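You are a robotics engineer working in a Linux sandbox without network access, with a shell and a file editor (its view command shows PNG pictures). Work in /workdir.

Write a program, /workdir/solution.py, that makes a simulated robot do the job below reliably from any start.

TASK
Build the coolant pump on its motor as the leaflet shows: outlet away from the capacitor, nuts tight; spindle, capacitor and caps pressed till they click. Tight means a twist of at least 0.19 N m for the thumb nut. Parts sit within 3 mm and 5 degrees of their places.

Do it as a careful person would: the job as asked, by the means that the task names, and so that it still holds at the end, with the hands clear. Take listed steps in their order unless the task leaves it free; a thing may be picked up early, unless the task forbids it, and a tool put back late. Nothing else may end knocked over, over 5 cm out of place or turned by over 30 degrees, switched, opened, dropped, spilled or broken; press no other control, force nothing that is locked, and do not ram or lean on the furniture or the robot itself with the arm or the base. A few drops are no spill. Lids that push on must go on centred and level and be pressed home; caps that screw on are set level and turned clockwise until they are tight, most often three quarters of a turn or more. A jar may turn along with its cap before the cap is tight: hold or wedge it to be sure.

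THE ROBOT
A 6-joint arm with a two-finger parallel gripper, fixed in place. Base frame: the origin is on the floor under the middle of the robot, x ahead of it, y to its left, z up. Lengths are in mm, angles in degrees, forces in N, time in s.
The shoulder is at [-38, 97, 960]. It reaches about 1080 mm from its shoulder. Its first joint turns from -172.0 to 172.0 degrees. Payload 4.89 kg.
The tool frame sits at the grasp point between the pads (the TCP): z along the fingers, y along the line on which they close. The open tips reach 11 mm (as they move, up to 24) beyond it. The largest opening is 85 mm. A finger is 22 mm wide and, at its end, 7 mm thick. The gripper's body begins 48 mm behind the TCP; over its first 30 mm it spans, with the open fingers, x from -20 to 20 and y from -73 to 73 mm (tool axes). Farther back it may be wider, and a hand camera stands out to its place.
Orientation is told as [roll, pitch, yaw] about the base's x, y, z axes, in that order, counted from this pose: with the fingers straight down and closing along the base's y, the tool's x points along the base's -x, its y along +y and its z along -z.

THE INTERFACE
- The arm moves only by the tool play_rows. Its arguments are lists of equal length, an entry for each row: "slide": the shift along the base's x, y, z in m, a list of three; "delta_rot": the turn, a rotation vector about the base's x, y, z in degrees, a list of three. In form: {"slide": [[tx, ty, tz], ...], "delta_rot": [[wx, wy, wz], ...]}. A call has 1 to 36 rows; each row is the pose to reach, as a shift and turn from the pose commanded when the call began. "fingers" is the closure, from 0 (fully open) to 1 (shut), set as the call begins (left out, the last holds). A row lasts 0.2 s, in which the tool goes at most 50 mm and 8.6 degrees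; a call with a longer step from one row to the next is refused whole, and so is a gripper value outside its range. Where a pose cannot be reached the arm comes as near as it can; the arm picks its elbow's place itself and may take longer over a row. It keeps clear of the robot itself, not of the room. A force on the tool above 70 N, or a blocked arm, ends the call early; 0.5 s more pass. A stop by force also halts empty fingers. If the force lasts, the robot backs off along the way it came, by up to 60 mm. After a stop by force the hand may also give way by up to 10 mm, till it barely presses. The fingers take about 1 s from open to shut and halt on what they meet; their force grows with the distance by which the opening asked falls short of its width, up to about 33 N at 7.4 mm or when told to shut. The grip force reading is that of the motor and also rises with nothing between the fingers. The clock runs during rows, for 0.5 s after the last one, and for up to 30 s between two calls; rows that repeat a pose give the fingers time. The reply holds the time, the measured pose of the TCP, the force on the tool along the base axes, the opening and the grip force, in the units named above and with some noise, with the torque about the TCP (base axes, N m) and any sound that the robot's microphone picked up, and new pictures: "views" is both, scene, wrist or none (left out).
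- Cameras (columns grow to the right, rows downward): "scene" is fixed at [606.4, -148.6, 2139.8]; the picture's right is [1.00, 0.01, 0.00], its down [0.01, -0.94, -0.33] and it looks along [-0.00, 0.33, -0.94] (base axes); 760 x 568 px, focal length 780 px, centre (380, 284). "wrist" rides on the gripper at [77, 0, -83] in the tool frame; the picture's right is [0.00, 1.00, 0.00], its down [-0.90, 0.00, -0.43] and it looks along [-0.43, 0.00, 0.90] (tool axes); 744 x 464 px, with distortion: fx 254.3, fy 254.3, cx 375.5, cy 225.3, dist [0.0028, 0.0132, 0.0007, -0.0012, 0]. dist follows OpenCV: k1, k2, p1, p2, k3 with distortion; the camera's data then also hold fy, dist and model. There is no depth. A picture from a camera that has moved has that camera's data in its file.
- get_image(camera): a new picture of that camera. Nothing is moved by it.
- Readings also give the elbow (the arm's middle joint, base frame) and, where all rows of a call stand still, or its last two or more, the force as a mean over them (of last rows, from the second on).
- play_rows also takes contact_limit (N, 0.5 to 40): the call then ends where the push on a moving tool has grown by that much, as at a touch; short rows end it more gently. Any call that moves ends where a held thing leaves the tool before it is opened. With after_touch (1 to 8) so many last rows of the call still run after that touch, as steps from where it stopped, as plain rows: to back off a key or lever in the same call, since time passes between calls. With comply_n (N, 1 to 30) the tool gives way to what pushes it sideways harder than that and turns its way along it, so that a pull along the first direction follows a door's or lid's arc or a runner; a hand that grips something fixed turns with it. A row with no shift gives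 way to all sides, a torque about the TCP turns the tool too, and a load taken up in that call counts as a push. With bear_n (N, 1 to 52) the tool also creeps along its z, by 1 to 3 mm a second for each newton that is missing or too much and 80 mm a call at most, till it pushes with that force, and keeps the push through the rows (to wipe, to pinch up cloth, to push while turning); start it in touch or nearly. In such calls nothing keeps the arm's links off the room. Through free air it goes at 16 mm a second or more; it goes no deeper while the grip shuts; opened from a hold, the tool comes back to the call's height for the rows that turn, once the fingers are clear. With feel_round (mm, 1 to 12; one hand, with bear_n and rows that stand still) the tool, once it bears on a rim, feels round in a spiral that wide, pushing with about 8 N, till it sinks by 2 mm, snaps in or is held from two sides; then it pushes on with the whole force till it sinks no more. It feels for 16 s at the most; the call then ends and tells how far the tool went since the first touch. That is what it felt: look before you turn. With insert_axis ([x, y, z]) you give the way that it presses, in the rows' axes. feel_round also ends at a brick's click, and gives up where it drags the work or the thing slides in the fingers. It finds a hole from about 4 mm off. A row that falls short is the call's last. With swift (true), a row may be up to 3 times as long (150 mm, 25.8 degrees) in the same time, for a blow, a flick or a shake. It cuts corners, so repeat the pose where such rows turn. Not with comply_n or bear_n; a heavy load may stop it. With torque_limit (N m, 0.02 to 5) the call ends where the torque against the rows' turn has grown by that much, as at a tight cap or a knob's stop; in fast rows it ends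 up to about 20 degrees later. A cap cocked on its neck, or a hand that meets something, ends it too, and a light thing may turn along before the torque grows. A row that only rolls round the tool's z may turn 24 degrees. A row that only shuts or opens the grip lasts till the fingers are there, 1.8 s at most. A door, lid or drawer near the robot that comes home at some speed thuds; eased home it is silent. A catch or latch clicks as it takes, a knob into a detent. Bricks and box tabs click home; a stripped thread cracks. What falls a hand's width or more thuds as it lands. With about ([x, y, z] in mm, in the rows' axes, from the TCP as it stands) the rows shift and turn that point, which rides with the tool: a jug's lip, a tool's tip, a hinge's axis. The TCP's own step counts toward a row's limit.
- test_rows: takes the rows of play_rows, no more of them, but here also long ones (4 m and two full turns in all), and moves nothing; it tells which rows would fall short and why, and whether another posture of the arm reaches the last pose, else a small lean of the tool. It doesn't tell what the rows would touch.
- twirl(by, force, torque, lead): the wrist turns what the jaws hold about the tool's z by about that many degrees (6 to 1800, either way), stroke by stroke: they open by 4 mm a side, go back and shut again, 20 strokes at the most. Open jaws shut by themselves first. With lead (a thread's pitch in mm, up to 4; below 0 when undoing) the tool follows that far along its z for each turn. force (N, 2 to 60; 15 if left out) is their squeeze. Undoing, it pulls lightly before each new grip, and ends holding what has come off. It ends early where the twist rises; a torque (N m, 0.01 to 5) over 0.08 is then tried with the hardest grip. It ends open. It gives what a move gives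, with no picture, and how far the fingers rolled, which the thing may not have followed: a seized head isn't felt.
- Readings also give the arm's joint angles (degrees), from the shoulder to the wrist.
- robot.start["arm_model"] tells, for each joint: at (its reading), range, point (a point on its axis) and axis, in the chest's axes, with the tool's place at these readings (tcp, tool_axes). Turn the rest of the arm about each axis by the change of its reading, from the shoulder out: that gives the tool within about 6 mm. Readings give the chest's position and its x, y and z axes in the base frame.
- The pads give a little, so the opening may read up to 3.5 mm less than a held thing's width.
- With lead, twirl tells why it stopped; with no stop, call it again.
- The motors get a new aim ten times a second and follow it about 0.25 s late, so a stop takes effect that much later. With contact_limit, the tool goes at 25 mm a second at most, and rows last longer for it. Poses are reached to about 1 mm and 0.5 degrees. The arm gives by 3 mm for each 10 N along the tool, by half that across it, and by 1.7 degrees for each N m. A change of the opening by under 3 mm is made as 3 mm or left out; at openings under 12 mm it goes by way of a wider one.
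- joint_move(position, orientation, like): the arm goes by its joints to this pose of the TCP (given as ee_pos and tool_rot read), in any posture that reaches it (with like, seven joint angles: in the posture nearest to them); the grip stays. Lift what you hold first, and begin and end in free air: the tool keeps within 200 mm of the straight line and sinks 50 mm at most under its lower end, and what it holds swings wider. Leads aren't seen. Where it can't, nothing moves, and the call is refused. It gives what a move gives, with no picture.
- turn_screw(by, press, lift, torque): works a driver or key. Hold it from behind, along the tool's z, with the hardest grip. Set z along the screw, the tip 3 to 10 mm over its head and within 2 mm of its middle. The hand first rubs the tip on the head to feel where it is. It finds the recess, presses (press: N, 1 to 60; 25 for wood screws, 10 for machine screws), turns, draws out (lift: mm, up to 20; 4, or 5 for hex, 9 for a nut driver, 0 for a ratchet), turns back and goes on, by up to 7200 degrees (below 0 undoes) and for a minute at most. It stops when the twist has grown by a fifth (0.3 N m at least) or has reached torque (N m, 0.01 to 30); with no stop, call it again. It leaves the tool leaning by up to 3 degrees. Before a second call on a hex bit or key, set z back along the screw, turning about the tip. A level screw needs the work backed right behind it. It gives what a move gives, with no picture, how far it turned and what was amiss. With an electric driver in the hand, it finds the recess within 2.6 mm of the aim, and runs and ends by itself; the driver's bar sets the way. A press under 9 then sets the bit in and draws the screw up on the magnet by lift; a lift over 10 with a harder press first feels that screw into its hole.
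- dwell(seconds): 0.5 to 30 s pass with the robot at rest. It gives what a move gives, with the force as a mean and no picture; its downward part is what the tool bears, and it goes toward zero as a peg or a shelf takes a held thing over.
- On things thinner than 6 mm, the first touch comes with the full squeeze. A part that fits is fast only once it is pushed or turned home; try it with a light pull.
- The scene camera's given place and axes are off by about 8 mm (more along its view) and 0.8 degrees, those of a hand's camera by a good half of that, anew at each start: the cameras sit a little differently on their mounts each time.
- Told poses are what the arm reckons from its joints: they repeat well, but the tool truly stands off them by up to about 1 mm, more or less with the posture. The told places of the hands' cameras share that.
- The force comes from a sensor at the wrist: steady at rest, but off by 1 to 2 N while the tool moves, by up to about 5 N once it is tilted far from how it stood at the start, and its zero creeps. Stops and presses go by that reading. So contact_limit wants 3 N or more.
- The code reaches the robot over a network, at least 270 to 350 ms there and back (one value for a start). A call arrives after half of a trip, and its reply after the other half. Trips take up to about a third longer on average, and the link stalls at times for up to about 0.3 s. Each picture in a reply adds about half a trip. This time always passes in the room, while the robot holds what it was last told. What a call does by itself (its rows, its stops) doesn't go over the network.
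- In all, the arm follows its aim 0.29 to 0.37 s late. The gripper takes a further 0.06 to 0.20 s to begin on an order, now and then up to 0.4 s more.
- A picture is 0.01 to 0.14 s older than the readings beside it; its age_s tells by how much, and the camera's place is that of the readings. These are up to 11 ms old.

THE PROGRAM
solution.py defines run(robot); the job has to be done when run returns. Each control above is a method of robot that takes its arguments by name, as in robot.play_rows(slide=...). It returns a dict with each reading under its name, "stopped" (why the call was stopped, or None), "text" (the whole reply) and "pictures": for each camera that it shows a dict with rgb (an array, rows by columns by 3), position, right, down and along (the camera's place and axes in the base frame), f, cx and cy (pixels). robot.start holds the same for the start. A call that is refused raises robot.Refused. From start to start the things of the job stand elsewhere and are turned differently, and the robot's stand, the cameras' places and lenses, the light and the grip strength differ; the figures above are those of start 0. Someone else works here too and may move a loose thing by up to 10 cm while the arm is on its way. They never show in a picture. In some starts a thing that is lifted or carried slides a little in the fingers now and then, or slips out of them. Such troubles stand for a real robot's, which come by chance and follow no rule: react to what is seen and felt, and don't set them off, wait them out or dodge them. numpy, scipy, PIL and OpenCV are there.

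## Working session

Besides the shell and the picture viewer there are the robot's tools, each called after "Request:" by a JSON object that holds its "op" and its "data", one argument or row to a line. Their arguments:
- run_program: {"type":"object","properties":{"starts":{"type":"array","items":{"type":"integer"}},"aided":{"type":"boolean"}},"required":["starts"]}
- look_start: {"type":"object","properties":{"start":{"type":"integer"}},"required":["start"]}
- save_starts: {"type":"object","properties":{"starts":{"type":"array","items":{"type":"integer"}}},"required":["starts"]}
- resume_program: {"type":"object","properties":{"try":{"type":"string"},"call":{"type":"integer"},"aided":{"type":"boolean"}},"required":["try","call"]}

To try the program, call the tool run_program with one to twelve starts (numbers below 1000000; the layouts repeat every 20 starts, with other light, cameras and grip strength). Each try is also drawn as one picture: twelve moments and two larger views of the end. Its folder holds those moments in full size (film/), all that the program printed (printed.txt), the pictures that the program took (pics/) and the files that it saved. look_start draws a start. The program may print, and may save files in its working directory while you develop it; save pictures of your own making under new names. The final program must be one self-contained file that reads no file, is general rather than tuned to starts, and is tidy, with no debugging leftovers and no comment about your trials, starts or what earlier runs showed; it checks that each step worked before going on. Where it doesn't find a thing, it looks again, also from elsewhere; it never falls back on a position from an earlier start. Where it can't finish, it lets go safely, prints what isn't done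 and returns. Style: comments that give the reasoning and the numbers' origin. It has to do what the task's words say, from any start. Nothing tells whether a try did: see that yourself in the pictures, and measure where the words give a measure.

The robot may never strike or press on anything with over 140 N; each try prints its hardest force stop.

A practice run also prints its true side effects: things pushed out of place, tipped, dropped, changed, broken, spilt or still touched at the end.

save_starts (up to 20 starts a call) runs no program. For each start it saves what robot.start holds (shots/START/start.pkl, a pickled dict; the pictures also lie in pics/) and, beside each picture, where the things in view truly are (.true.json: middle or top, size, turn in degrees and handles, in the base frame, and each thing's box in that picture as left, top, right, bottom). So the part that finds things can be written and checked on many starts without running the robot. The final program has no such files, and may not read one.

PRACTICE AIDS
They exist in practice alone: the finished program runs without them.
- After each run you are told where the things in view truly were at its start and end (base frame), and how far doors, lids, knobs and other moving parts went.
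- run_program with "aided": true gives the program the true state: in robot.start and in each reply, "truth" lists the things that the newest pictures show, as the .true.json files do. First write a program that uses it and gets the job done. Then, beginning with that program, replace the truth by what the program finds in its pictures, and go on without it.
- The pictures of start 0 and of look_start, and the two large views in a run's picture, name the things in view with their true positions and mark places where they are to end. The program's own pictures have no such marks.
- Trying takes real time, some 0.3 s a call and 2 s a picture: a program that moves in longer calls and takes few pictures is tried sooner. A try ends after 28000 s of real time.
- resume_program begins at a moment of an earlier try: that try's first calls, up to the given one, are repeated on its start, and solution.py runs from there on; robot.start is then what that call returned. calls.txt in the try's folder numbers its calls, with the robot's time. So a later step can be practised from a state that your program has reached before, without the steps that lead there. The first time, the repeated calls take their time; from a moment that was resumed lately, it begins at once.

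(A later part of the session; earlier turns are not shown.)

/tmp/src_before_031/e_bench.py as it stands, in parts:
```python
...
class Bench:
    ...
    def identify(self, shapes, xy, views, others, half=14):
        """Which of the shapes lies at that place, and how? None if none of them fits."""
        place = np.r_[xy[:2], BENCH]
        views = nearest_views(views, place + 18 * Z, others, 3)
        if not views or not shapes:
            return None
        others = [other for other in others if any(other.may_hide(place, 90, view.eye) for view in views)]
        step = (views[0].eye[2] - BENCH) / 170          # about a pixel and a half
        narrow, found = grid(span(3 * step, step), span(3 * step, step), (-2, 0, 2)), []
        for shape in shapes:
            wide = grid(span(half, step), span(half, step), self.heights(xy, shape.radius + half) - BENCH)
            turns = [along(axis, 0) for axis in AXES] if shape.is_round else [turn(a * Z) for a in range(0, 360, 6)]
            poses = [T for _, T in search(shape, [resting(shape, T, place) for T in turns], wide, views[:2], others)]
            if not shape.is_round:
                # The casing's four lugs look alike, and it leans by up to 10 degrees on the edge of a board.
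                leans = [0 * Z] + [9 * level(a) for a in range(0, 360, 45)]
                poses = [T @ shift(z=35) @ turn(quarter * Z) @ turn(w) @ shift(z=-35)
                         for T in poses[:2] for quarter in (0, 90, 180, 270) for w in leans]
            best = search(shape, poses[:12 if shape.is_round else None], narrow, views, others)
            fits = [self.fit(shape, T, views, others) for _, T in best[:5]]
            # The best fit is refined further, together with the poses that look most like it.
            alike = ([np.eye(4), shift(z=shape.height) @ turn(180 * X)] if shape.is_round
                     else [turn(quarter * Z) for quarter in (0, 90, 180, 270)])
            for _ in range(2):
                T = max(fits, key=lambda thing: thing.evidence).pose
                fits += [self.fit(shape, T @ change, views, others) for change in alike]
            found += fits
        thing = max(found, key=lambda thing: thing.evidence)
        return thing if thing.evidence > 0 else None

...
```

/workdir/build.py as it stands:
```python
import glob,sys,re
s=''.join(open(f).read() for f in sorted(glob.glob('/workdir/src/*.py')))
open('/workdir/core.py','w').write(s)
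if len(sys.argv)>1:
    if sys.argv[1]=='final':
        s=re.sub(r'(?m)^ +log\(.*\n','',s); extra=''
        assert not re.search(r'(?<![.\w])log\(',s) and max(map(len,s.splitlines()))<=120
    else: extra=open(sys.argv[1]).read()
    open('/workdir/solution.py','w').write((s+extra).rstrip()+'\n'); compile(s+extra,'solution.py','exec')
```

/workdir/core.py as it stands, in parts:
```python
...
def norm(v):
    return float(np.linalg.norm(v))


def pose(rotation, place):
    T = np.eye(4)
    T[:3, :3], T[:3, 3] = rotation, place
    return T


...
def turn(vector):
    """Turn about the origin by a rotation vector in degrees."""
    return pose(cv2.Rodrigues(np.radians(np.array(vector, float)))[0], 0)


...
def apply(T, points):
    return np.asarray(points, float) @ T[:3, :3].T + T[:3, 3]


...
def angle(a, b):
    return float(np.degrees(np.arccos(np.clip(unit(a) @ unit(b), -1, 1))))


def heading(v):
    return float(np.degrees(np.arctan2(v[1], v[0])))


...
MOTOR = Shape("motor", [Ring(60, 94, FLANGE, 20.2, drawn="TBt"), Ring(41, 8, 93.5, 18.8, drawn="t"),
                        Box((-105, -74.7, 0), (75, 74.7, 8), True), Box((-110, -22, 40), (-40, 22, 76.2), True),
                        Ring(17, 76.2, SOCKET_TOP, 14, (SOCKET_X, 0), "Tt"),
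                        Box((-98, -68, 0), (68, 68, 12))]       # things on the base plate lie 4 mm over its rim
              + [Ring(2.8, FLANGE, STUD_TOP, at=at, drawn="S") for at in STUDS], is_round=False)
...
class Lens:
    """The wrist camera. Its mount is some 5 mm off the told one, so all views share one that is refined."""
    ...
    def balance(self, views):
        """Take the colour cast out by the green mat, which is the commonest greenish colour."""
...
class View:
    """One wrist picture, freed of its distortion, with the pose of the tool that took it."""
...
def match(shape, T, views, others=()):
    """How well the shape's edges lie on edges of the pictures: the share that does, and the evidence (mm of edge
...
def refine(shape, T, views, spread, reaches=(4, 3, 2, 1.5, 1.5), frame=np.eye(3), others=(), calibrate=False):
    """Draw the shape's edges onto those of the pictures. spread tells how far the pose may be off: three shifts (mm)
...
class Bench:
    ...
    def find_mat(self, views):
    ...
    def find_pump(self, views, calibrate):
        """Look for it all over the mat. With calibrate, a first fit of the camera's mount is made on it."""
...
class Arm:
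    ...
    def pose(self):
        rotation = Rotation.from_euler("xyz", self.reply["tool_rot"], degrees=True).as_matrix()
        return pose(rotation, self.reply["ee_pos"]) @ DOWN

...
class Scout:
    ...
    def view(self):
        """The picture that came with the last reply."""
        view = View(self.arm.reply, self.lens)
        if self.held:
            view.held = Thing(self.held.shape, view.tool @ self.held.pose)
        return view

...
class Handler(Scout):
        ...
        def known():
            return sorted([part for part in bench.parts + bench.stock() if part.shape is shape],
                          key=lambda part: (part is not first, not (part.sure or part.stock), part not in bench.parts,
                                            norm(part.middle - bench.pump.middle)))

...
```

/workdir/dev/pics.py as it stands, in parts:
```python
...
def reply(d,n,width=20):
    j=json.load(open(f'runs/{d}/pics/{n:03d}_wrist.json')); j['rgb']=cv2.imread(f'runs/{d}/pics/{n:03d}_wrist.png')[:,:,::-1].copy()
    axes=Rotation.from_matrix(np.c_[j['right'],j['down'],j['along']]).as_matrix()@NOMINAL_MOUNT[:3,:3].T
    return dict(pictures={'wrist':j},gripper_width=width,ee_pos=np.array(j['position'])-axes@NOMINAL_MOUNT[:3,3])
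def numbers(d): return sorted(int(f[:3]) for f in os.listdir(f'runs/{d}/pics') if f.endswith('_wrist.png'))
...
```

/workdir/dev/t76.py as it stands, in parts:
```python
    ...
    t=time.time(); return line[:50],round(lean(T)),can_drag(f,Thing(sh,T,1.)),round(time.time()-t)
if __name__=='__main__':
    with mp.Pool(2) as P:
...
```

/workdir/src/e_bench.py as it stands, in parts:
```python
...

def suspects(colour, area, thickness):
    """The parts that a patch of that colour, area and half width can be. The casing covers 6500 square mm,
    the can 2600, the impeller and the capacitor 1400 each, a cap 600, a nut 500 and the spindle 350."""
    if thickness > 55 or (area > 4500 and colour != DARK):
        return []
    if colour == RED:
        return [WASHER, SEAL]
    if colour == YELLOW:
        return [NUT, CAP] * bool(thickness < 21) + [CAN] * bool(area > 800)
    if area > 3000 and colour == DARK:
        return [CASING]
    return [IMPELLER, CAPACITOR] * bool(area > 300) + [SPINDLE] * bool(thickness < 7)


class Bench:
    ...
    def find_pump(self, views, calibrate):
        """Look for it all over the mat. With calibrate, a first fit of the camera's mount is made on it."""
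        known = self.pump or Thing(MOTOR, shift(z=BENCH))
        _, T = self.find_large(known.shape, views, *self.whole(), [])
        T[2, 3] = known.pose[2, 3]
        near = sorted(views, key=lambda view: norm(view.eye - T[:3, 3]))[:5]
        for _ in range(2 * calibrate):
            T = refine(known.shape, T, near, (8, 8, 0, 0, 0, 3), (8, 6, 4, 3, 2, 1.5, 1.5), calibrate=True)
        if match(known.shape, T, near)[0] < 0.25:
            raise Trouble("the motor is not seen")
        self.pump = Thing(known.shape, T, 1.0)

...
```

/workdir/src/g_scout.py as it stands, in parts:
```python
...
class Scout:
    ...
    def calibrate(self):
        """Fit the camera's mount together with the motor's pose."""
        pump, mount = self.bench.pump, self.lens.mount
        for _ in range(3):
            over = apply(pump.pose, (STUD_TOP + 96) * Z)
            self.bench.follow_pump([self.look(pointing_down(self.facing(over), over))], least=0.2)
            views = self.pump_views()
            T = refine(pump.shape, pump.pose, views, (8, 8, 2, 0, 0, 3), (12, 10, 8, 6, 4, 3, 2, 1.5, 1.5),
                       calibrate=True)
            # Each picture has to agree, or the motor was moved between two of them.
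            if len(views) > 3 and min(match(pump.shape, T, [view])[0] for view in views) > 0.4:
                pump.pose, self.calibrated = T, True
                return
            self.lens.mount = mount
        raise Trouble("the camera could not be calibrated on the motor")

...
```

```bash
cd /workdir && cat > dev/t70.py <<'EOF'
from dev.pics import *
d=sys.argv[1]
for n in numbers(d):
    r=reply(d,n); p=r['ee_pos']
    if abs(p[2]-1050)<2 or n<26: print(n,p.round())
EOF
python3 -m dev.t70 040_start150 | head -70; head -30 runs/040_start150/calls.txt; cat src/h_handler.py
```

```text
0 [ 483.  302. 1093.]
2 [ 450.  279. 1050.]
3 [ 526.  112. 1050.]
5 [ 760.  169. 1050.]
6 [ 645.  418. 1050.]
8 [ 445.  607. 1050.]
9 [ 316.  405. 1050.]
11 [ 146.  471. 1050.]
12 [ 189.  707. 1050.]
14 [ -85.  705. 1050.]
17 [ 771. -106. 1050.]
18 [523. 452. 989.]
20 [523. 452. 949.]
22 [523. 451. 949.]
24 [524. 452. 949.]
479 [ 506.  564. 1051.]
480 [ 358.  376. 1050.]
481 [ 477.  236. 1050.]
482 [ 535.   63. 1050.]
483 [ 774.   95. 1050.]
484 [ 686.  355. 1050.]
485 [ 195.  460. 1051.]
486 [ 263.  690. 1050.]
487 [ -11.  716. 1050.]
1 1.4 s play_rows
2 4.2 s play_rows
3 7.2 s play_rows
4 10.6 s play_rows
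5 14.5 s play_rows
6 18.3 s play_rows
7 21.7 s play_rows
8 24.8 s play_rows
9 28.3 s play_rows
10 32.1 s play_rows
11 40.6 s play_rows
12 43.6 s play_rows
13 56.4 s play_rows
14 61.9 s play_rows
15 67.0 s play_rows
16 72.2 s play_rows
17 77.4 s play_rows
18 82.7 s play_rows
19 88.6 s play_rows
20 121.9 s play_rows
21 126.4 s play_rows
22 132.4 s play_rows
23 136.6 s play_rows
24 146.2 s play_rows
25 148.1 s play_rows
26 150.6 s play_rows
27 154.3 s play_rows
28 156.2 s play_rows
29 159.6 s play_rows
30 175.5 s play_rows
# ---------------------------------------------------------------------------
# Finding a part, picking it up and setting it down
# ---------------------------------------------------------------------------

# How far the tool may tilt about the line on which it closes before the hand meets the bench: with the camera
# underneath, and with the camera on top. Between the two, a part can be turned by a right angle in one move.
TILTS = (-41.0, 59.0)
TIGHT = -1.2        # the least gap round a grip; a thing's doubt of 1 mm may be used up, as the hand feels its way
# The leans at which a part may be set down, and what each costs. From 12 and 100 degrees it tips over by itself.
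RESTS = {0: 0.0, 12: 0.8, 90: 5.0, 100: 5.7, 180: 10.0}
# The spindle does not stay standing, and lying on the mat it cannot be taken steeply enough to go between the studs.
# So it is leant on the edge of a board, which it then crosses 34 mm from its foot.
RAMP = 74
SPINDLE_RESTS = {RAMP: 4.0, 93: 10.0}
TIP_PLACES = grid(span(9, 1.5), (0,), np.arange(-9, 3, 0.5))       # of the pads' ends, from the middle of a band


def opening(shape):
    """A part's place is known to about 1.5 mm; this leaves 3.7 mm on either side."""
    return shape.grip + 7.4


def tilt_of(T):
    return float(np.degrees(np.arctan2(T[2, 0], -T[2, 2])))


def straight_grip(part):
    """The tool's pose in the part's frame, coming along its axis. Only on a post can the tips go under its foot."""
    shape = part.shape
    tips = shape.tips if part.stock else max(shape.tips, 0.7)
    return shift(0, shape.offset, tips + fingertip(shape.grip)) @ DOWN


def slanted_grip(part, spun, band, slant, rest, things):
    """The same for a tool that leans against the part's axis, and how deep the band then lies in the pads: as deep as
    the things round it allow, and the ground in the orientation rest, in which it is to be set down. The pads keep
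    1.2 mm off those unless the part is thin."""
    shape, tips = part.shape, TIP_PLACES
    frame = spun @ shift(0, shape.offset, np.mean(band)) @ turn(slant * Y)
    line = apply(turn(-slant * Y), np.outer(np.linspace(*band, 7) - np.mean(band), Z)) - tips[:, None]
    depth = np.minimum(11 - np.abs(line[..., 0]), line[..., 2]).clip(-1, 5).mean(1)
    sides = np.outer((-1, 1), (opening(shape) / 2, opening(shape) / 2 + 7.5)).ravel()
    pads = apply(frame, tips[:, None] + grid(span(11, 5.5), sides, (0, 9))).reshape(-1, 3)
    room = apply(part.pose, pads)[:, 2] - BENCH
    if rest is not None:
        room = np.minimum(room, apply(rest @ inverse(spun), pads)[:, 2] - apply(rest, shape.hull)[:, 2].min())
    for thing in things:
        T = inverse(thing.pose) @ part.pose
        for solid in thing.shape.solids:
            if solid.distance(apply(T, [frame[:3, 3]]))[0] < opening(shape) / 2 + 30:
                room = np.minimum(room, solid.distance(apply(T, pads)) - thing.doubt + 1)
    room = room.reshape(len(tips), -1).min(1)
    depth[room < (-0.1 if shape.thin else 1.2)] = -np.inf
    best = np.argmax(depth + np.minimum(room, 5) / 10 + (tips[:, 2] - np.abs(tips[:, 0])) / 50)
    return frame @ shift(*tips[best]) @ shift(z=fingertip(shape.grip)) @ DOWN, depth[best]


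class Handler(Scout):
    def __init__(self, robot):
        super().__init__(robot)
        self.grasp = None       # the held part's pose in the tool frame when the fingers closed
        self.grasp_tilt = 0.0   # the tool's tilt then; at that tilt the part can rest again
        self.missed = []        # tool poses at which a grip has failed
        self.fell = None        # the spot of the mat over which the part in hand was lost
        self.slides = 0         # how often it seemed to have slid

    def inspect(self, part):
        """Look closely at a part, and put what is there in its stead. Gives that, or None."""
        bench, views = self.bench, self.close_views(part)
        # Whatever else was taken to be right there may be a second guess at the same thing.
        bench.parts = [other for other in bench.parts if other is not part
                       and norm((other.middle - part.middle)[:2]) > (3 if other.stock else 0.8 * part.shape.radius)]
        if part.stock and bench.confirm_stock(part, views):
            bench.parts.append(part)
            return part
        alike = [shape for shape in dict.fromkeys(bench.wanted) if shape.looks_like(part.shape)]
        found = bench.identify(alike, part.middle, views, bench.others())
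        if not part.stock and not (found and found.sure):
            wider = bench.identify(alike, part.middle, views, bench.others(), 30, toppled=part.shape.radius > 40)
            found = max(filter(None, [found, wider]), key=lambda thing: thing.evidence, default=None)
        if found and found.shape is CAP and abs(lean(found.pose) - 90) < 40:     # from above, its ends look alike
            bench.parts.append(found)
            ends = self.close_views(found, ends=True)
            bench.parts.remove(found)
            found = bench.identify([CAP], found.middle, ends, bench.others(), 6)
        bench.parts += [found] if found else []
        # This also finds neighbours that have come since the survey, and a part that was moved a little way.
        bench.find_parts(views, part.middle, 70 if found else 130)
        return found

    def leads(self, shape, first):
        """Things that may be a part of that shape, each place once: those that are known, and then whatever is
        turned up by ever slower searches."""
        bench, seen = self.bench, []

        def fresh(things, most):
            for _ in range(most):
                # What lies over 1020 mm out is beyond every grip.
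                left = [thing for thing in things() if all(norm(thing.middle - place) > 6 for place in seen)
                        and norm(self.arm.outward(thing.middle)) < 1020]
                if left:
                    seen.append(left[0].middle)
                    yield left[0]

        def known():
            return sorted([part for part in bench.parts + bench.stock() if part.shape is shape],
                          key=lambda part: (part is not first, not (part.sure or part.stock), part not in bench.parts,
                                            norm(part.middle - bench.pump.middle)))

        def alike(sure):
            return [part for part in bench.parts
                    if part.shape.looks_like(shape) and not part.stock and part.sure == sure]

        def combed(views, centre, half, count):
            yield from fresh(known, 4)
            yield from fresh(bench.comb(shape, views, centre, half, count).copy, 3)

        yield from fresh(known, 6)
        if not self.overview:
            self.survey(shape)
            yield from fresh(known, 6)
        yield from fresh(lambda: alike(False), 4)
        if self.fell is not None:
            views = self.close_views(Thing(shape, resting(shape, np.eye(4), self.fell)))
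            bench.find_parts(views, self.fell, 130)
            yield from combed(views, self.fell, 130, 6)
        yield from combed(self.pump_views(), bench.pump.middle, 150, 8)
        yield from combed(self.overview, *bench.whole(), 20)
        yield from fresh(lambda: alike(True), 6)
        views = self.tour((420, 570, 720, 860), 14, BENCH + 190)
        bench.find_all(views, shape)
        yield from combed(views, *bench.whole(), 20)

    def find(self, shape, first=None):
        """A loose part of that shape, as seen from close by. One that fits the pictures badly, or at which two grips
        have failed, may be a mistake, and is only taken if there is no other."""
        doubtful = []
        for lead in self.leads(shape, first):
            part = self.inspect(lead)
            if part and part.shape is shape:
                misses = sum(norm(T[:3, 3] - part.middle) < shape.radius + 25 for T in self.missed)
                if misses < 2 and (part.sure or part.stock or lead is first):
                    return part
                doubtful.append((misses - part.evidence / shape.radius, part))
        for _, lead in sorted(doubtful, key=lambda entry: entry[0]):
            if (part := self.inspect(lead)) and part.shape is shape:
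                return part
        raise Trouble(f"no {shape.name} is to be seen")

    def can_leave(self, T, width):
        return any(self.arm.reaches(moved(T, 50 * way)) for way in self.ways_out(T, width))

    def grips(self, part, slants, goal=None):
        """The grips that leave room, as (cost, grip, tilt), the best first. At that tilt of the tool, the part
        leans by the goal; with no goal it is not set down."""
        things, shape, found = self.bench.others(part), part.shape, []
        level_spin = heading(apply(inverse(pose(part.pose[:3, :3], 0)), Z))
        bands = shape.bands[:1 if goal in (None, RAMP) else None]
        for spin, slant, band in itertools.product(level_spin + np.arange(0, 360, 12), slants, bands):
            spun = turn(spin * Z)
            T = part.pose @ spun @ turn(slant * Y) @ DOWN
            tilts = [tilt_of(T)] + ([] if goal is None else [slant + goal * np.sign(tilt_of(T) - slant + 1e-6)])
            if abs(T[2, 1]) > 0.42 or min(tilts) < TILTS[0] or max(tilts) > TILTS[1]:
                continue
            if goal is None and slant == 0 and lean(part.pose) < 20:
                grip, depth = spun @ straight_grip(part), 5.0
            else:
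                rest = None if goal is None else turn((tilts[1] - slant) * Y)
                grip, depth = slanted_grip(part, spun, band, slant, rest, things)
                if depth <= 0 or distance_to(shape.solids, inverse(grip), hand_points(round(shape.grip))[0]).min() < -1:
                    continue
            T = part.pose @ grip
            room = self.clearance(T, opening(shape), things, loaded=False)
            again = sum(norm((T - M)[:3, 3]) < 12 and angle(T[:3, 0], M[:3, 0]) < 40 for M in self.missed)
            if room.min() > TIGHT and again < 2 and self.can_leave(T, opening(shape)):
                cost = (crowding(room) + 2 * max(0.5 - room.min(), 0) + (5 - depth) / 2 + 3 * max(1.5 - depth, 0)
                        + 4 * abs(T[2, 1]) + sum(max(tilt / most for most in TILTS) ** 4 for tilt in tilts)
                        + (slant / 50) ** 2 * (goal is None or shape is not SPINDLE) + 2 * again + self.twist(T) / 400)
                found.append((cost, grip, None if goal is None else tilts[1]))
        return sorted(found, key=lambda entry: entry[0])

    def drag(self, part):
        """Where no grip has room, press on the part with the shut fingertips and draw it 40 mm into the open.
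        Tilted, they reach under the pump's flange, and press with their lower edge."""
        arm, bench, things, found = self.arm, self.bench, self.bench.others(part), []
        points = apply(part.pose, part.shape.core[0])
        off_middle, off_pump = (np.linalg.norm((points - thing.middle)[:, :2], axis=1) for thing in (part, bench.pump))
        top = points[np.argmax(points[:, 2] - off_middle / 2 + off_pump / 4)]
        for way in map(level, range(0, 360, 20)):
            cost = sum(crowding(gaps(points + d * way, np.zeros(len(points)), things)) for d in (5, 15, 30))
            cost += max(130 - bench.inside(top + 40 * way), 0) / 30
            for yaw, tilt in itertools.product(range(0, 360, 20), (0, 30, 55)):
                T = shift(*top) @ turn(yaw * Z) @ turn(tilt * Y) @ DOWN @ shift(11 * (tilt > 0), 0, -fingertip(0))
                found.append((cost + self.twist(T) / 200 + tilt / 30, way, T))
        for _, way, T in sorted(found, key=lambda entry: entry[0]):
            if all(self.clearance(P, 0, things).min() > 0 and self.can_leave(P, 0)
                   for P in (moved(T, d * way) for d in (0, 20, 40))):
                break
        else:
            raise Trouble(f"there is no way to take hold of the {part.shape.name}")
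        arm.set_fingers(0)
        self.goto(moved(T, 45 * self.way_out(T, 0)))
        if arm.slide(moved(T, 4 * Z), 3.0, contact_limit=4):
            raise Trouble(f"the fingers met something beside the {part.shape.name}")
        if arm.slide(moved(T, -6 * Z), 1.5, contact_limit=3):
            arm.slide(moved(arm.aim, -5 / STIFFNESS * Z))
            arm.slide(moved(arm.aim, 40 * way), 3.0, contact_limit=15)
        self.overview, part.pose = None, moved(part.pose, 25 * way)
        self.retreat()
        arm.set_fingers(opening(part.shape))

    def pick(self, part, grip):
        """Take the part with that grip, and lift it. True if it then sits as it was taken."""
        arm, bench, shape = self.arm, self.bench, part.shape
        T = part.pose @ grip
        up, width = self.way_out(T, opening(shape)), opening(shape)
        self.missed.append(T)
        arm.set_fingers(width)
        view = self.look(moved(T, 45 * up))
        share, evidence = match(shape, part.pose, [view], bench.others(part))
        if evidence > -np.inf and share < 0.45 * part.share:
            raise Trouble(f"the {shape.name} has been moved")
        arm.settle(moved(T, 32 * up))
        sink = 3.5 if shape.thin and not part.stock else 0.0
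        if arm.slide(moved(T, -sink * up), 2.0 if sink else 3.0, contact_limit=4):
            if (arm.pose - T)[:3, 3] @ up > 2.5:
                raise Trouble(f"the fingers met something beside the {shape.name}")
            arm.slide(moved(arm.aim, (fingertip(shape.grip) - fingertip(width) - 0.3) * up))     # closing tips advance
        arm.set_fingers(0)
        self.overview = None
        if not -4.5 < arm.width - shape.grip < 2.5:
            self.let_go(width)
            raise Trouble(f"the fingers did not close on the {shape.name}")
        # The pads centre the part between them and square it; along them it stays where it lay.
        error = inverse(arm.pose) @ T
        self.grasp = shift(error[0, 3], 0, error[2, 3]) @ turn(turn_between(np.eye(4), error) * Y) @ inverse(grip)
        self.held, self.grasp_tilt = Thing(shape, self.grasp), tilt_of(T)
        bench.parts = [other for other in bench.parts if other is not part]
        if arm.slide(moved(arm.aim, 45 * up), 5.0, last={"views": "wrist"}, contact_limit=25):
            arm.slide(T, 3.0, contact_limit=30)
            self.let_go(width)
            raise Trouble(f"the {shape.name} is caught on something")
        self.missed.pop()
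        return self.check_hold(self.view())

    @property
    def gripping(self):
        """The pads give, so the opening reads up to 3.5 mm under a part's width."""
        return bool(self.held) and -4.5 < self.arm.width - self.held.shape.grip < 2.5

    def check_hold(self, view):
        """Does the part sit in the fingers as it was taken? One picture tells that it has slid or turned along the
        pads, but not well enough to fit it so: it then has to be set down and taken again."""
        held, view.held = self.held, None
        shape, axes = held.shape, view.tool[:3, :3]
        if not self.gripping:
            raise Trouble(f"the {shape.name} is not in the fingers")

        def fitted(T, spread):
            T = refine(shape, T, [view], spread, (3, 2, 1.5, 1.5), axes)
            return match(shape, T, [view])[0], T

        held.share, T = fitted(view.tool @ self.grasp, (0.6, 0.2, 0.3, 0, 0.5, 1))
        pads, down = shift(z=fingertip(shape.grip) - 4), -uphill(view.tool)
        turned = [view.tool @ pads @ turn(a * Y) @ inverse(pads) @ self.grasp for a in span(24, 4)]
        slides = grid(np.arange(-3, 14, 0.6), (-1, 0, 1)) @ [down, np.cross(down, axes[:, 1])]
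        share, slid = max((fitted(S, (0.6, 0.2, 0.6, 0, 2, 1)) for _, S in search(shape, turned, slides, [view])[:4]),
                          key=lambda fit: fit[0])
        log('slide', share - held.share)
        # The pads' own edges look like the thin grey spindle's, so it takes more to tell that this has slid. And a
        # part that seems to slide again and again more likely has edges that mislead.
        firm = share - held.share < (0.35 if shape is SPINDLE else 0.14) + 0.05 * self.slides
        self.slides += not firm
        view.held = Thing(shape, T if firm else slid)
        held.pose = inverse(view.tool) @ view.held.pose
        return firm

    def let_go(self, width):
        """Open the fingers to that width and draw them away."""
        arm = self.arm
        arm.set_fingers(width)
        self.held = None
        arm.slide(moved(arm.aim, 45 * self.way_out(arm.aim, width)), 6.0)

    def awkward(self, part):
        """The cost, beyond the usual 4, of the grip that would set the part upright if it lies on its side."""
        if abs(lean(part.pose) - 90) > 20 or part.shape is SPINDLE:
            return 0.0
        return max(min([20] + [cost for cost, *_ in self.grips(part, (-45, -40, 50, 60), 12)]) - 4, 0)

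    def free_place(self, tilt):
        """The best tool pose with that tilt at which the held part rests on a free spot of the mat, or None."""
        bench, held, things, width = self.bench, self.held, self.bench.others(), opening(self.held.shape)
        plan = Plan(*bench.whole(), 15)
        inside = ndimage.distance_transform_edt(np.pad(plan.within(bench.outline), 1))[1:-1, 1:-1] * plan.cell
        spots, inside = plan.xy[inside > 60], inside[inside > 60]
        spots = np.c_[spots, np.full(len(spots), BENCH)]
        room = np.min([thing.distance(spots + 5 * Z) for thing in things], 0) - held.shape.radius
        # 580 mm out, the arm can tilt the tool every way. A part that is dropped near the edge rolls off the bench.
        costs = (((np.linalg.norm(self.arm.outward(spots), axis=1) - 580) / 130) ** 2 - np.minimum(room, 70) / 25
                 + np.linalg.norm(spots - self.arm.aim[:3, 3], axis=1) / 250 + np.maximum(130 - inside, 0) / 30
                 + 100 * (room < 12))
        least, best = 50, None
        while costs.min() < least:
            k = costs.argmin()
            for yaw in range(0, 360, 30):
                T = turn(yaw * Z) @ turn(tilt * Y) @ DOWN
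                T = resting(held.shape, T @ held.pose, spots[k]) @ inverse(held.pose)
                # The fingertips may reach under a thin part; then it is they that come to rest.
                T = moved(T, max(BENCH - self.lowest(T), 0) * Z)
                room = self.clearance(moved(T, 4.5 * Z), width, things, loaded=False)
                cost = costs[k] + 2 * crowding(room[1:])
                if room.min() > 0 and cost < least and self.can_leave(moved(T, 20 * Z), width):
                    cost += self.awkward(Thing(held.shape, T @ held.pose))
                    least, best = (cost, T) if cost < least else (least, best)
            costs[np.linalg.norm(spots - spots[k], axis=1) < 35] = np.inf
        return best

    def ramp(self, tilt):
        """The same for the spindle that is to lean on a board, with room for the grip that takes it from there."""
        held, things, found = self.held, self.bench.others(), []
        for board in self.bench.boards:
            corners = apply(board.pose, board.shape.solids[0].corners()[[0, 2, 6, 4]])
            for (a, b), k in itertools.product(zip(corners, np.roll(corners, 1, 0)), np.linspace(0.1, 0.9, 7)):
                inward, T = unit(board.pose[:3, 3] - (a + b) / 2), turn(tilt * Y) @ DOWN
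                T = turn((heading(inward) - heading((T @ held.pose)[:3, 2])) * Z) @ T
                part = Thing(SPINDLE, resting(SPINDLE, T @ held.pose, a + k * (b - a) - 5 * inward))
                T, spot = part.pose @ inverse(held.pose), part.pose[:3, 3]
                room = self.clearance(T, opening(SPINDLE), things, loaded=False)
                hull = apply(part.pose, SPINDLE.hull)
                free = min(thing.distance(hull).min() for thing in things if thing is not board)
                if room.min() > 0 and free > 12 and self.bench.inside(spot) > 40 and self.arm.reaches(moved(T, 50 * Z)):
                    found += [(cost + crowding(room) + norm(spot - self.arm.aim[:3, 3]) / 400, T)
                              for cost, *_ in self.grips(part, (-25, 25))[:1]]
        return min(found, key=lambda entry: entry[0], default=(np.inf, None))[1]

    def set_down(self, tilt, goal=None):
        """Set the held part on the mat with the tool at that tilt. Gives it as a thing."""
        arm, bench, shape = self.arm, self.bench, self.held.shape
        for _ in range(4):
            T = self.ramp(tilt) if goal == RAMP else None
            if T is None and (T := self.free_place(tilt)) is None:
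                break
            spot = np.r_[apply(T @ self.held.pose, shape.middle)[:2], BENCH]
            # Until the spot has proved free and within reach it counts as taken, so that a new try goes elsewhere.
            taken = Thing(Shape("something", [Ring(shape.radius, 0, 40)]), shift(*spot))
            bench.parts.append(taken)
            view = self.look(moved(T, 50 * Z))
            ground = grid(*[span(shape.radius + 8, 2)] * 2, (0,))
            ground = spot + ground[np.linalg.norm(ground, axis=1) < shape.radius + 8]
            u, v = view.project(ground[view.shows(ground)]).round().astype(int).T
            if np.sum((view.colours[v, u] != MAT) & view.free(bench.boards)[v, u]) > 25:
                continue
            if arm.slide(moved(T, 20 * Z), 5.0, contact_limit=5):
                raise Trouble(f"the {shape.name} met something on its way down")
            # A part that has slid may hang 12 mm higher or lower than it seems to.
            if not arm.slide(moved(T, -30 * Z), 1.5, contact_limit=3):
                raise Trouble(f"the {shape.name} did not come to rest on the mat")
            part = Thing(shape, resting(shape, arm.pose @ self.held.pose, spot), 3.0)
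            arm.slide(moved(arm.aim, 0.5 * Z))
            self.let_go(opening(shape))
            bench.parts[bench.parts.index(taken)] = part
            return part
        raise Trouble(f"there is no room to set the {shape.name} down")
```

```bash
cd /workdir && cat > dev/t71.py <<'EOF'
from dev.pics import *
import glob
from multiprocessing import Pool
def quarters(T,views):
    out=[]
    for q in (0,90,180,270):
        A=refine(MOTOR,T@turn(q*Z),views,(2,2,0,0,0,1),(3,2,1.5))
        out.append(match(MOTOR,A,views))
    return out
def one(d):
    try:
        ns=numbers(d); R={n:reply(d,n,85) for n in ns[:24]}; lens=Lens(R[0]['pictures']['wrist'])
        tour=[View(r,lens) for n,r in R.items() if n and abs(r['ee_pos'][2]-1050)<2][:12]; lens.balance(tour[:1])
        b=Bench(); b.find_mat(tour); b.find_pump(tour,True)
        T=b.pump.pose
        near = sorted(tour, key=lambda view: norm(view.eye - T[:3, 3]))[:5]
        a=quarters(T,near)
        vs=[View(r,lens) for n,r in R.items() if norm(r['ee_pos']-apply(b.pump.pose,209*Z))<8]
        T=refine(MOTOR,b.pump.pose,vs,(8,8,2,0,0,3),(12,10,8,6,4,3,2,1.5,1.5),calibrate=True)
        c=quarters(T,vs)
        return f"{d} h={heading(T[:3,0]):.0f} tour "+' '.join(f'{s:.2f}/{e:.0f}' for s,e in a)+f' close({len(vs)}) '+' '.join(f'{s:.2f}/{e:.0f}' for s,e in c)
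    except Exception as e: return f'{d} {e!r}'
if __name__=='__main__':
    ds=[os.path.basename(p) for p in sorted(glob.glob('runs/040_*')+glob.glob('runs/03[6-9]_*'))]
    with Pool(os.cpu_count()) as p:
        for r in p.imap(one,ds): print(r,flush=True)
EOF
nproc; time OMP_NUM_THREADS=1 timeout 550 python3 -m dev.t71
```

```text
2
036_start120 h=-45 tour 0.74/2171 0.60/1262 0.58/1180 0.58/1176 close(6) 0.68/2303 0.53/1088 0.54/1174 0.54/1129
036_start122 h=168 tour 0.71/1505 0.52/641 0.55/727 0.57/840 close(6) 0.70/2553 0.56/1338 0.56/1335 0.56/1382
036_start123 h=50 tour 0.72/1851 0.57/1009 0.58/1074 0.56/959 close(6) 0.70/2469 0.56/1306 0.55/1220 0.55/1244
036_start125 h=46 tour 0.71/1473 0.54/689 0.51/590 0.54/659 close(6) 0.70/2513 0.54/1191 0.54/1177 0.54/1190
036_start127 h=-46 tour 0.66/1539 0.50/611 0.50/583 0.56/910 close(6) 0.60/1703 0.47/557 0.48/642 0.49/722
036_start128 h=47 tour 0.65/1416 0.46/318 0.52/647 0.49/460 close(6) 0.63/1903 0.49/717 0.49/782 0.49/727
036_start129 h=44 tour 0.69/1603 0.50/534 0.59/977 0.54/719 close(6) 0.69/2441 0.53/1093 0.56/1375 0.54/1204
036_start131 h=-53 tour 0.64/1363 0.52/594 0.48/416 0.47/384 close(6) 0.60/1651 0.46/503 0.47/577 0.46/528
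036_start132 h=-48 tour 0.59/974 0.46/305 0.46/283 0.43/153 close(6) 0.60/1650 0.45/431 0.47/609 0.47/558
036_start133 h=-50 tour 0.67/1550 0.55/843 0.53/762 0.52/743 close(6) 0.65/2107 0.51/900 0.52/1019 0.51/937
036_start134 h=-179 tour 0.66/1196 0.50/441 0.49/436 0.50/435 close(6) 0.63/1902 0.49/782 0.49/765 0.49/772
036_start135 h=46 tour 0.74/2154 0.54/885 0.59/1203 0.57/1062 close(6) 0.69/2411 0.54/1146 0.54/1177 0.54/1197
037_start135 KeyError(0)
038_start125 KeyError(0)
039_start131 FileNotFoundError(2, 'No such file or directory')
040_start140 h=-45 tour 0.68/1768 0.55/896 0.52/768 0.54/900 close(6) 0.62/1776 0.47/583 0.48/698 0.48/710
040_start141 h=54 tour 0.71/1812 0.55/937 0.56/1013 0.53/837 close(6) 0.66/2117 0.52/964 0.52/979 0.51/931
040_start142 h=167 tour 0.62/1068 0.45/264 0.48/360 0.49/430 close(6) 0.62/1778 0.47/593 0.49/726 0.48/639
040_start143 h=50 tour 0.66/1527 0.53/756 0.53/793 0.51/685 close(6) 0.65/2026 0.51/871 0.50/851 0.51/875
040_start144 h=60 tour 0.74/1814 0.58/1014 0.57/1012 0.60/1112 close(6) 0.69/2449 0.55/1227 0.55/1213 0.55/1255
040_start145 h=46 tour 0.58/869 0.45/234 0.42/94 0.44/194 close(6) 0.58/1530 0.45/405 0.44/331 0.45/433
040_start146 h=50 tour 0.68/1865 0.49/602 0.55/931 0.52/715 close(6) 0.67/2238 0.52/988 0.53/1053 0.51/920
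040_start147 h=-46 tour 0.73/1985 0.55/843 0.58/985 0.58/1043 close(6) 0.68/2328 0.53/1083 0.54/1186 0.54/1206
040_start148 h=47 tour 0.69/1751 0.49/564 0.56/938 0.53/766 close(6) 0.66/2136 0.51/904 0.52/984 0.51/926
040_start149 ValueError('need at least one array to concatenate')
040_start150 h=-45 tour 0.72/1904 0.60/1089 0.54/872 0.57/955 close(6) 0.66/2163 0.54/1130 0.53/1087 0.51/962
040_start151 h=-53 tour 0.75/1995 0.63/1227 0.58/999 0.56/905 close(6) 0.67/2229 0.53/1057 0.53/1108 0.52/1008
real	0m35.446s
user	1m4.177s
sys	0m3.038s
```

```bash
cd /workdir && cat > dev/e71.py <<'EOF'
from dev.ed import *
sub('src/e_bench.py','''def suspects(colour''','''def best_quarter(shape, T, views):
    """But for its terminal box, the motor looks alike at each quarter turn. This gives the one that fits best."""
    poses = [refine(shape, T @ turn(a * Z), views, (2, 2, 0, 0, 0, 1), (3, 2, 1.5)) for a in (0, 90, 180, 270)]
    log('quarters', heading(T[:3, 0]), [round(match(shape, P, views)[1]) for P in poses])
    return max(poses, key=lambda T: match(shape, T, views)[1])


def suspects(colour''')
sub('src/e_bench.py','''        for _ in range(2 * calibrate):
            T = refine(known.shape, T, near, (8, 8, 0, 0, 0, 3), (8, 6, 4, 3, 2, 1.5, 1.5), calibrate=True)
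''','''        for _ in range(2):
            T = refine(known.shape, T, near, (8, 8, 0, 0, 0, 3), (8, 6, 4, 3, 2, 1.5, 1.5), calibrate=calibrate)
            T = best_quarter(known.shape, T, near)
''')
sub('src/g_scout.py','''            # Each picture has to agree, or the motor was moved between two of them.
            if len(views) > 3 and min(match(pump.shape, T, [view])[0] for view in views) > 0.4:
                pump.pose, self.calibrated = T, True
                return
''','''            pump.pose = best_quarter(pump.shape, T, views)
            # Each picture has to agree, or the motor was moved between two of them.
            agreed = len(views) > 3 and min(match(pump.shape, T, [view])[0] for view in views) > 0.4
            if agreed and angle(T[:3, 0], pump.pose[:3, 0]) < 45:
                pump.pose, self.calibrated = T, True
                return
''')
EOF
python3 -m dev.e71; cat dev/d_job.py; cat runs/040_start141/printed.txt; tail -5 runs/040_start141/calls.txt; ls runs/040_start141/film; ls runs/040_start141/pics | grep png | tr '\n' ' '
```

```text
import sys; sys.path.insert(0,'/workdir')
from dev.job import *
def run(robot):
    n=int(os.getcwd().split('start')[-1])
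    def again(f,k):
        if k==10 and n in (42,50):
            for s in STEPS[7:9]:
                f.retighten(s,Thing(NUT,f.place(s,s.seat)))
    drive(robot,globals(),force={43:(1,2,5),46:(1,4,5,6),56:(0,1,2,3,5,13)}.get(n,()),extra=again)
casing: the part slipped out of the fingers
casing: the part slipped out of the fingers
casing: the arm did not get there: stopped in row 4: the force on the tool passed its limit at 70 N (the readings are from after the stop); the commanded pose is now the measured one
casing: the arm did not get there: stopped in row 4: the force on the tool passed its limit at 70 N (the readings are from after the stop); the commanded pose is now the measured one
casing: the arm did not get there: stopped in row 4: the force on the tool passed its limit at 70 N (the readings are from after the stop); the commanded pose is now the measured one
Stopped: the casing could not be fitted. Not fitted: casing, thumb nut, thumb nut, thumb nut, thumb nut, port cap, port cap, capacitor.
504 1909.1 s play_rows
505 1910.7 s play_rows
506 1913.7 s play_rows
507 1915.4 s play_rows
508 1918.0 s play_rows
00_0s.png
01_51s.png
02_127s.png
03_204s.png
04_296s.png
05_412s.png
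06_592s.png
07_823s.png
08_1183s.png
09_1386s.png
10_1646s.png
11_1918s.png
000_scene.png 000_wrist.png 002_wrist.png 003_wrist.png 005_wrist.png 006_wrist.png 008_wrist.png 009_wrist.png 011_wrist.png 012_wrist.png 014_wrist.png 015_wrist.png 017_wrist.png 018_wrist.png 020_wrist.png 022_wrist.png 023_wrist.png 025_wrist.png 027_wrist.png 028_wrist.png 032_wrist.png 033_wrist.png 035_wrist.png 039_wrist.png 045_wrist.png 046_wrist.png 049_wrist.png 056_wrist.png 058_wrist.png 060_wrist.png 061_wrist.png 063_wrist.png 067_wrist.png 072_wrist.png 073_wrist.png 075_wrist.png 082_wrist.png 083_wrist.png 085_wrist.png 087_wrist.png 088_wrist.png 092_wrist.png 099_wrist.png 100_wrist.png 103_wrist.png 111_wrist.png 112_wrist.png 114_wrist.png 115_wrist.png 117_wrist.png 120_wrist.png 125_wrist.png 126_wrist.png 129_wrist.png 135_wrist.png 136_wrist.png 139_wrist.png 140_wrist.png 155_wrist.png 156_wrist.png 158_wrist.png 159_wrist.png 161_wrist.png 163_wrist.png 169_wrist.png 170_wrist.png 173_wrist.png 179_wrist.png 180_wrist.png 182_wrist.png 184_wrist.png 185_wrist.png 188_wrist.png 194_wrist.png 195_wrist.png 197_wrist.png 205_wrist.png 206_wrist.png 219_wrist.png 220_wrist.png 233_wrist.png 234_wrist.png 235_wrist.png 236_wrist.png 237_wrist.png 241_wrist.png 245_wrist.png 249_wrist.png 250_wrist.png 252_wrist.png 253_wrist.png 254_wrist.png 255_wrist.png 256_wrist.png 257_wrist.png 258_wrist.png 259_wrist.png 260_wrist.png 261_wrist.png 263_wrist.png 264_wrist.png 267_wrist.png 272_wrist.png 276_wrist.png 277_wrist.png 279_wrist.png 280_wrist.png 281_wrist.png 282_wrist.png 283_wrist.png 284_wrist.png 285_wrist.png 286_wrist.png 288_wrist.png 289_wrist.png 291_wrist.png 292_wrist.png 293_wrist.png 294_wrist.png 295_wrist.png 296_wrist.png 298_wrist.png 299_wrist.png 300_wrist.png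 301_wrist.png 302_wrist.png 305_wrist.png 306_wrist.png 307_wrist.png 308_wrist.png 309_wrist.png 310_wrist.png 311_wrist.png 312_wrist.png 313_wrist.png 314_wrist.png 315_wrist.png 316_wrist.png 317_wrist.png 319_wrist.png 320_wrist.png 321_wrist.png 322_wrist.png 323_wrist.png 324_wrist.png 325_wrist.png 326_wrist.png 327_wrist.png 328_wrist.png 329_wrist.png 330_wrist.png 331_wrist.png 332_wrist.png 333_wrist.png 334_wrist.png 335_wrist.png 336_wrist.png 338_wrist.png 339_wrist.png 340_wrist.png 341_wrist.png 342_wrist.png 346_wrist.png 351_wrist.png 352_wrist.png 353_wrist.png 359_wrist.png 360_wrist.png 362_wrist.png 363_wrist.png 376_wrist.png 377_wrist.png 379_wrist.png 380_wrist.png 392_wrist.png 393_wrist.png 395_wrist.png 396_wrist.png 409_wrist.png 410_wrist.png 412_wrist.png 413_wrist.png 423_wrist.png 424_wrist.png 425_wrist.png 426_wrist.png 427_wrist.png 428_wrist.png 429_wrist.png 430_wrist.png 431_wrist.png 432_wrist.png 433_wrist.png 435_wrist.png 437_wrist.png 438_wrist.png 447_wrist.png 448_wrist.png 449_wrist.png 450_wrist.png 451_wrist.png 452_wrist.png 453_wrist.png 454_wrist.png 455_wrist.png 456_wrist.png 457_wrist.png 459_wrist.png 461_wrist.png 462_wrist.png 471_wrist.png 472_wrist.png 473_wrist.png 474_wrist.png 475_wrist.png 476_wrist.png 477_wrist.png 478_wrist.png 479_wrist.png 480_wrist.png 481_wrist.png 483_wrist.png 485_wrist.png 486_wrist.png 498_wrist.png 499_wrist.png 501_wrist.png 502_wrist.png 514_wrist.png 515_wrist.png 517_wrist.png 518_wrist.png 531_wrist.png 532_wrist.png 534_wrist.png 535_wrist.png 547_wrist.png 548_wrist.png 550_wrist.png 551_wrist.png 
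```

View /workdir/runs/040_start141/film.png

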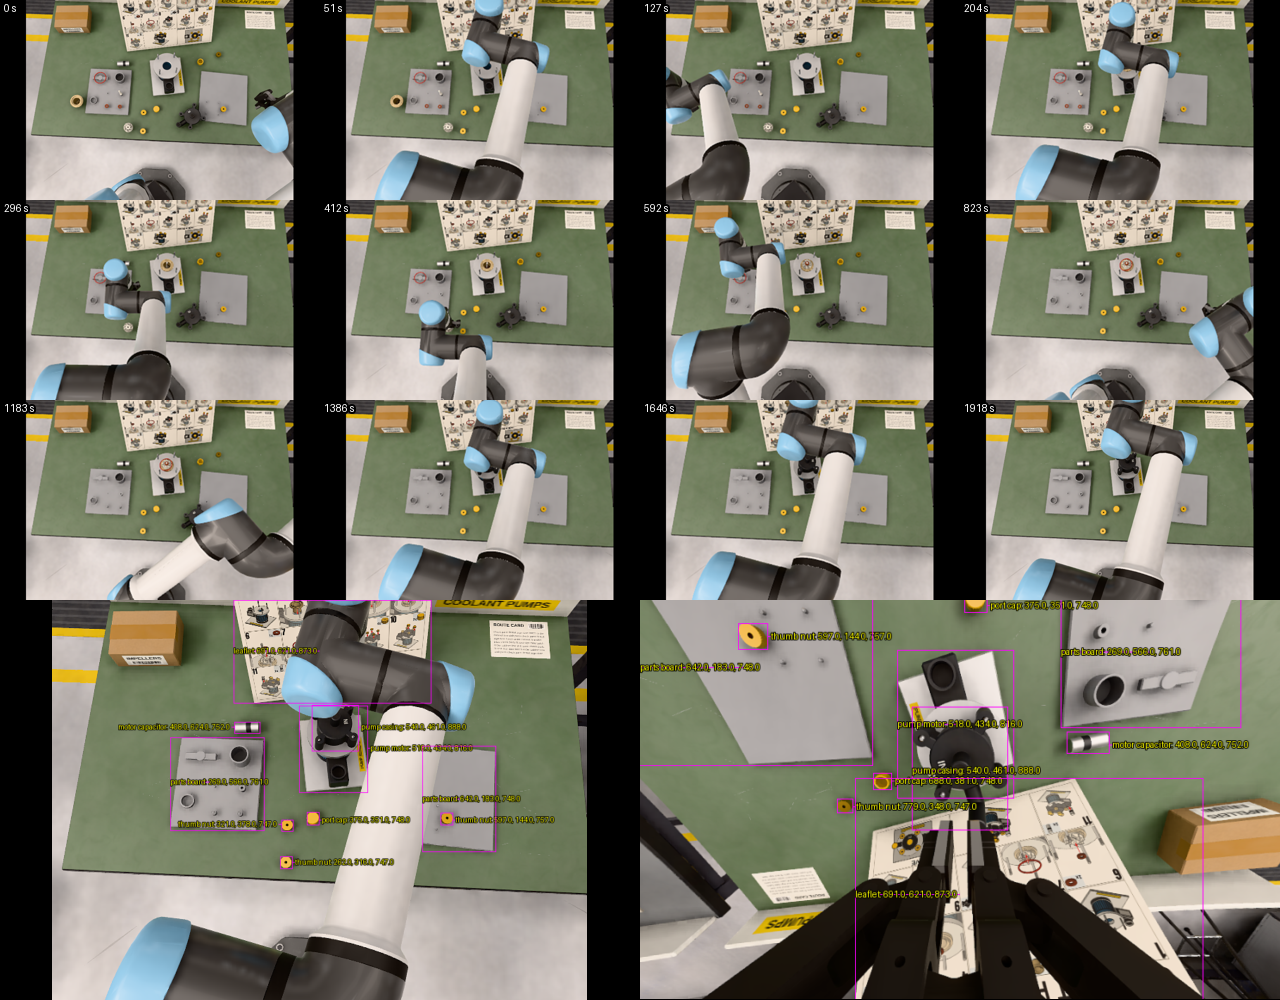

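```bash
cd /workdir && python3 build.py && python3 -m dev.pics 040_start141 125 222 "(0,0,120)" 50 && cp v/a.png v/b.png && python3 -m dev.pics 040_start141 335 400 "(0,0,130)" 60
```

```text
Traceback (most recent call last):
  File "/workdir/dev/pics.py", line 17, in <module>
    d=sys.argv[1]; lens,b=calibrated(d); a,z=map(int,sys.argv[2:4]); c=apply(b.pump.pose,eval(sys.argv[4])); ims=[]
                          ~~~~~~~~~~^^^
  File "/workdir/dev/pics.py", line 12, in calibrated
    b=Bench(); b.find_mat(tour); b.find_pump(tour,True)
                                 ~~~~~~~~~~~^^^^^^^^^^^
  File "/workdir/core.py", line 820, in find_pump
    T = best_quarter(known.shape, T, near)
  File "/workdir/core.py", line 722, in best_quarter
    log('quarters', heading(T[:3, 0]), [round(match(shape, P, views)[1]) for P in poses])
    ^^^
NameError: name 'log' is not defined
```

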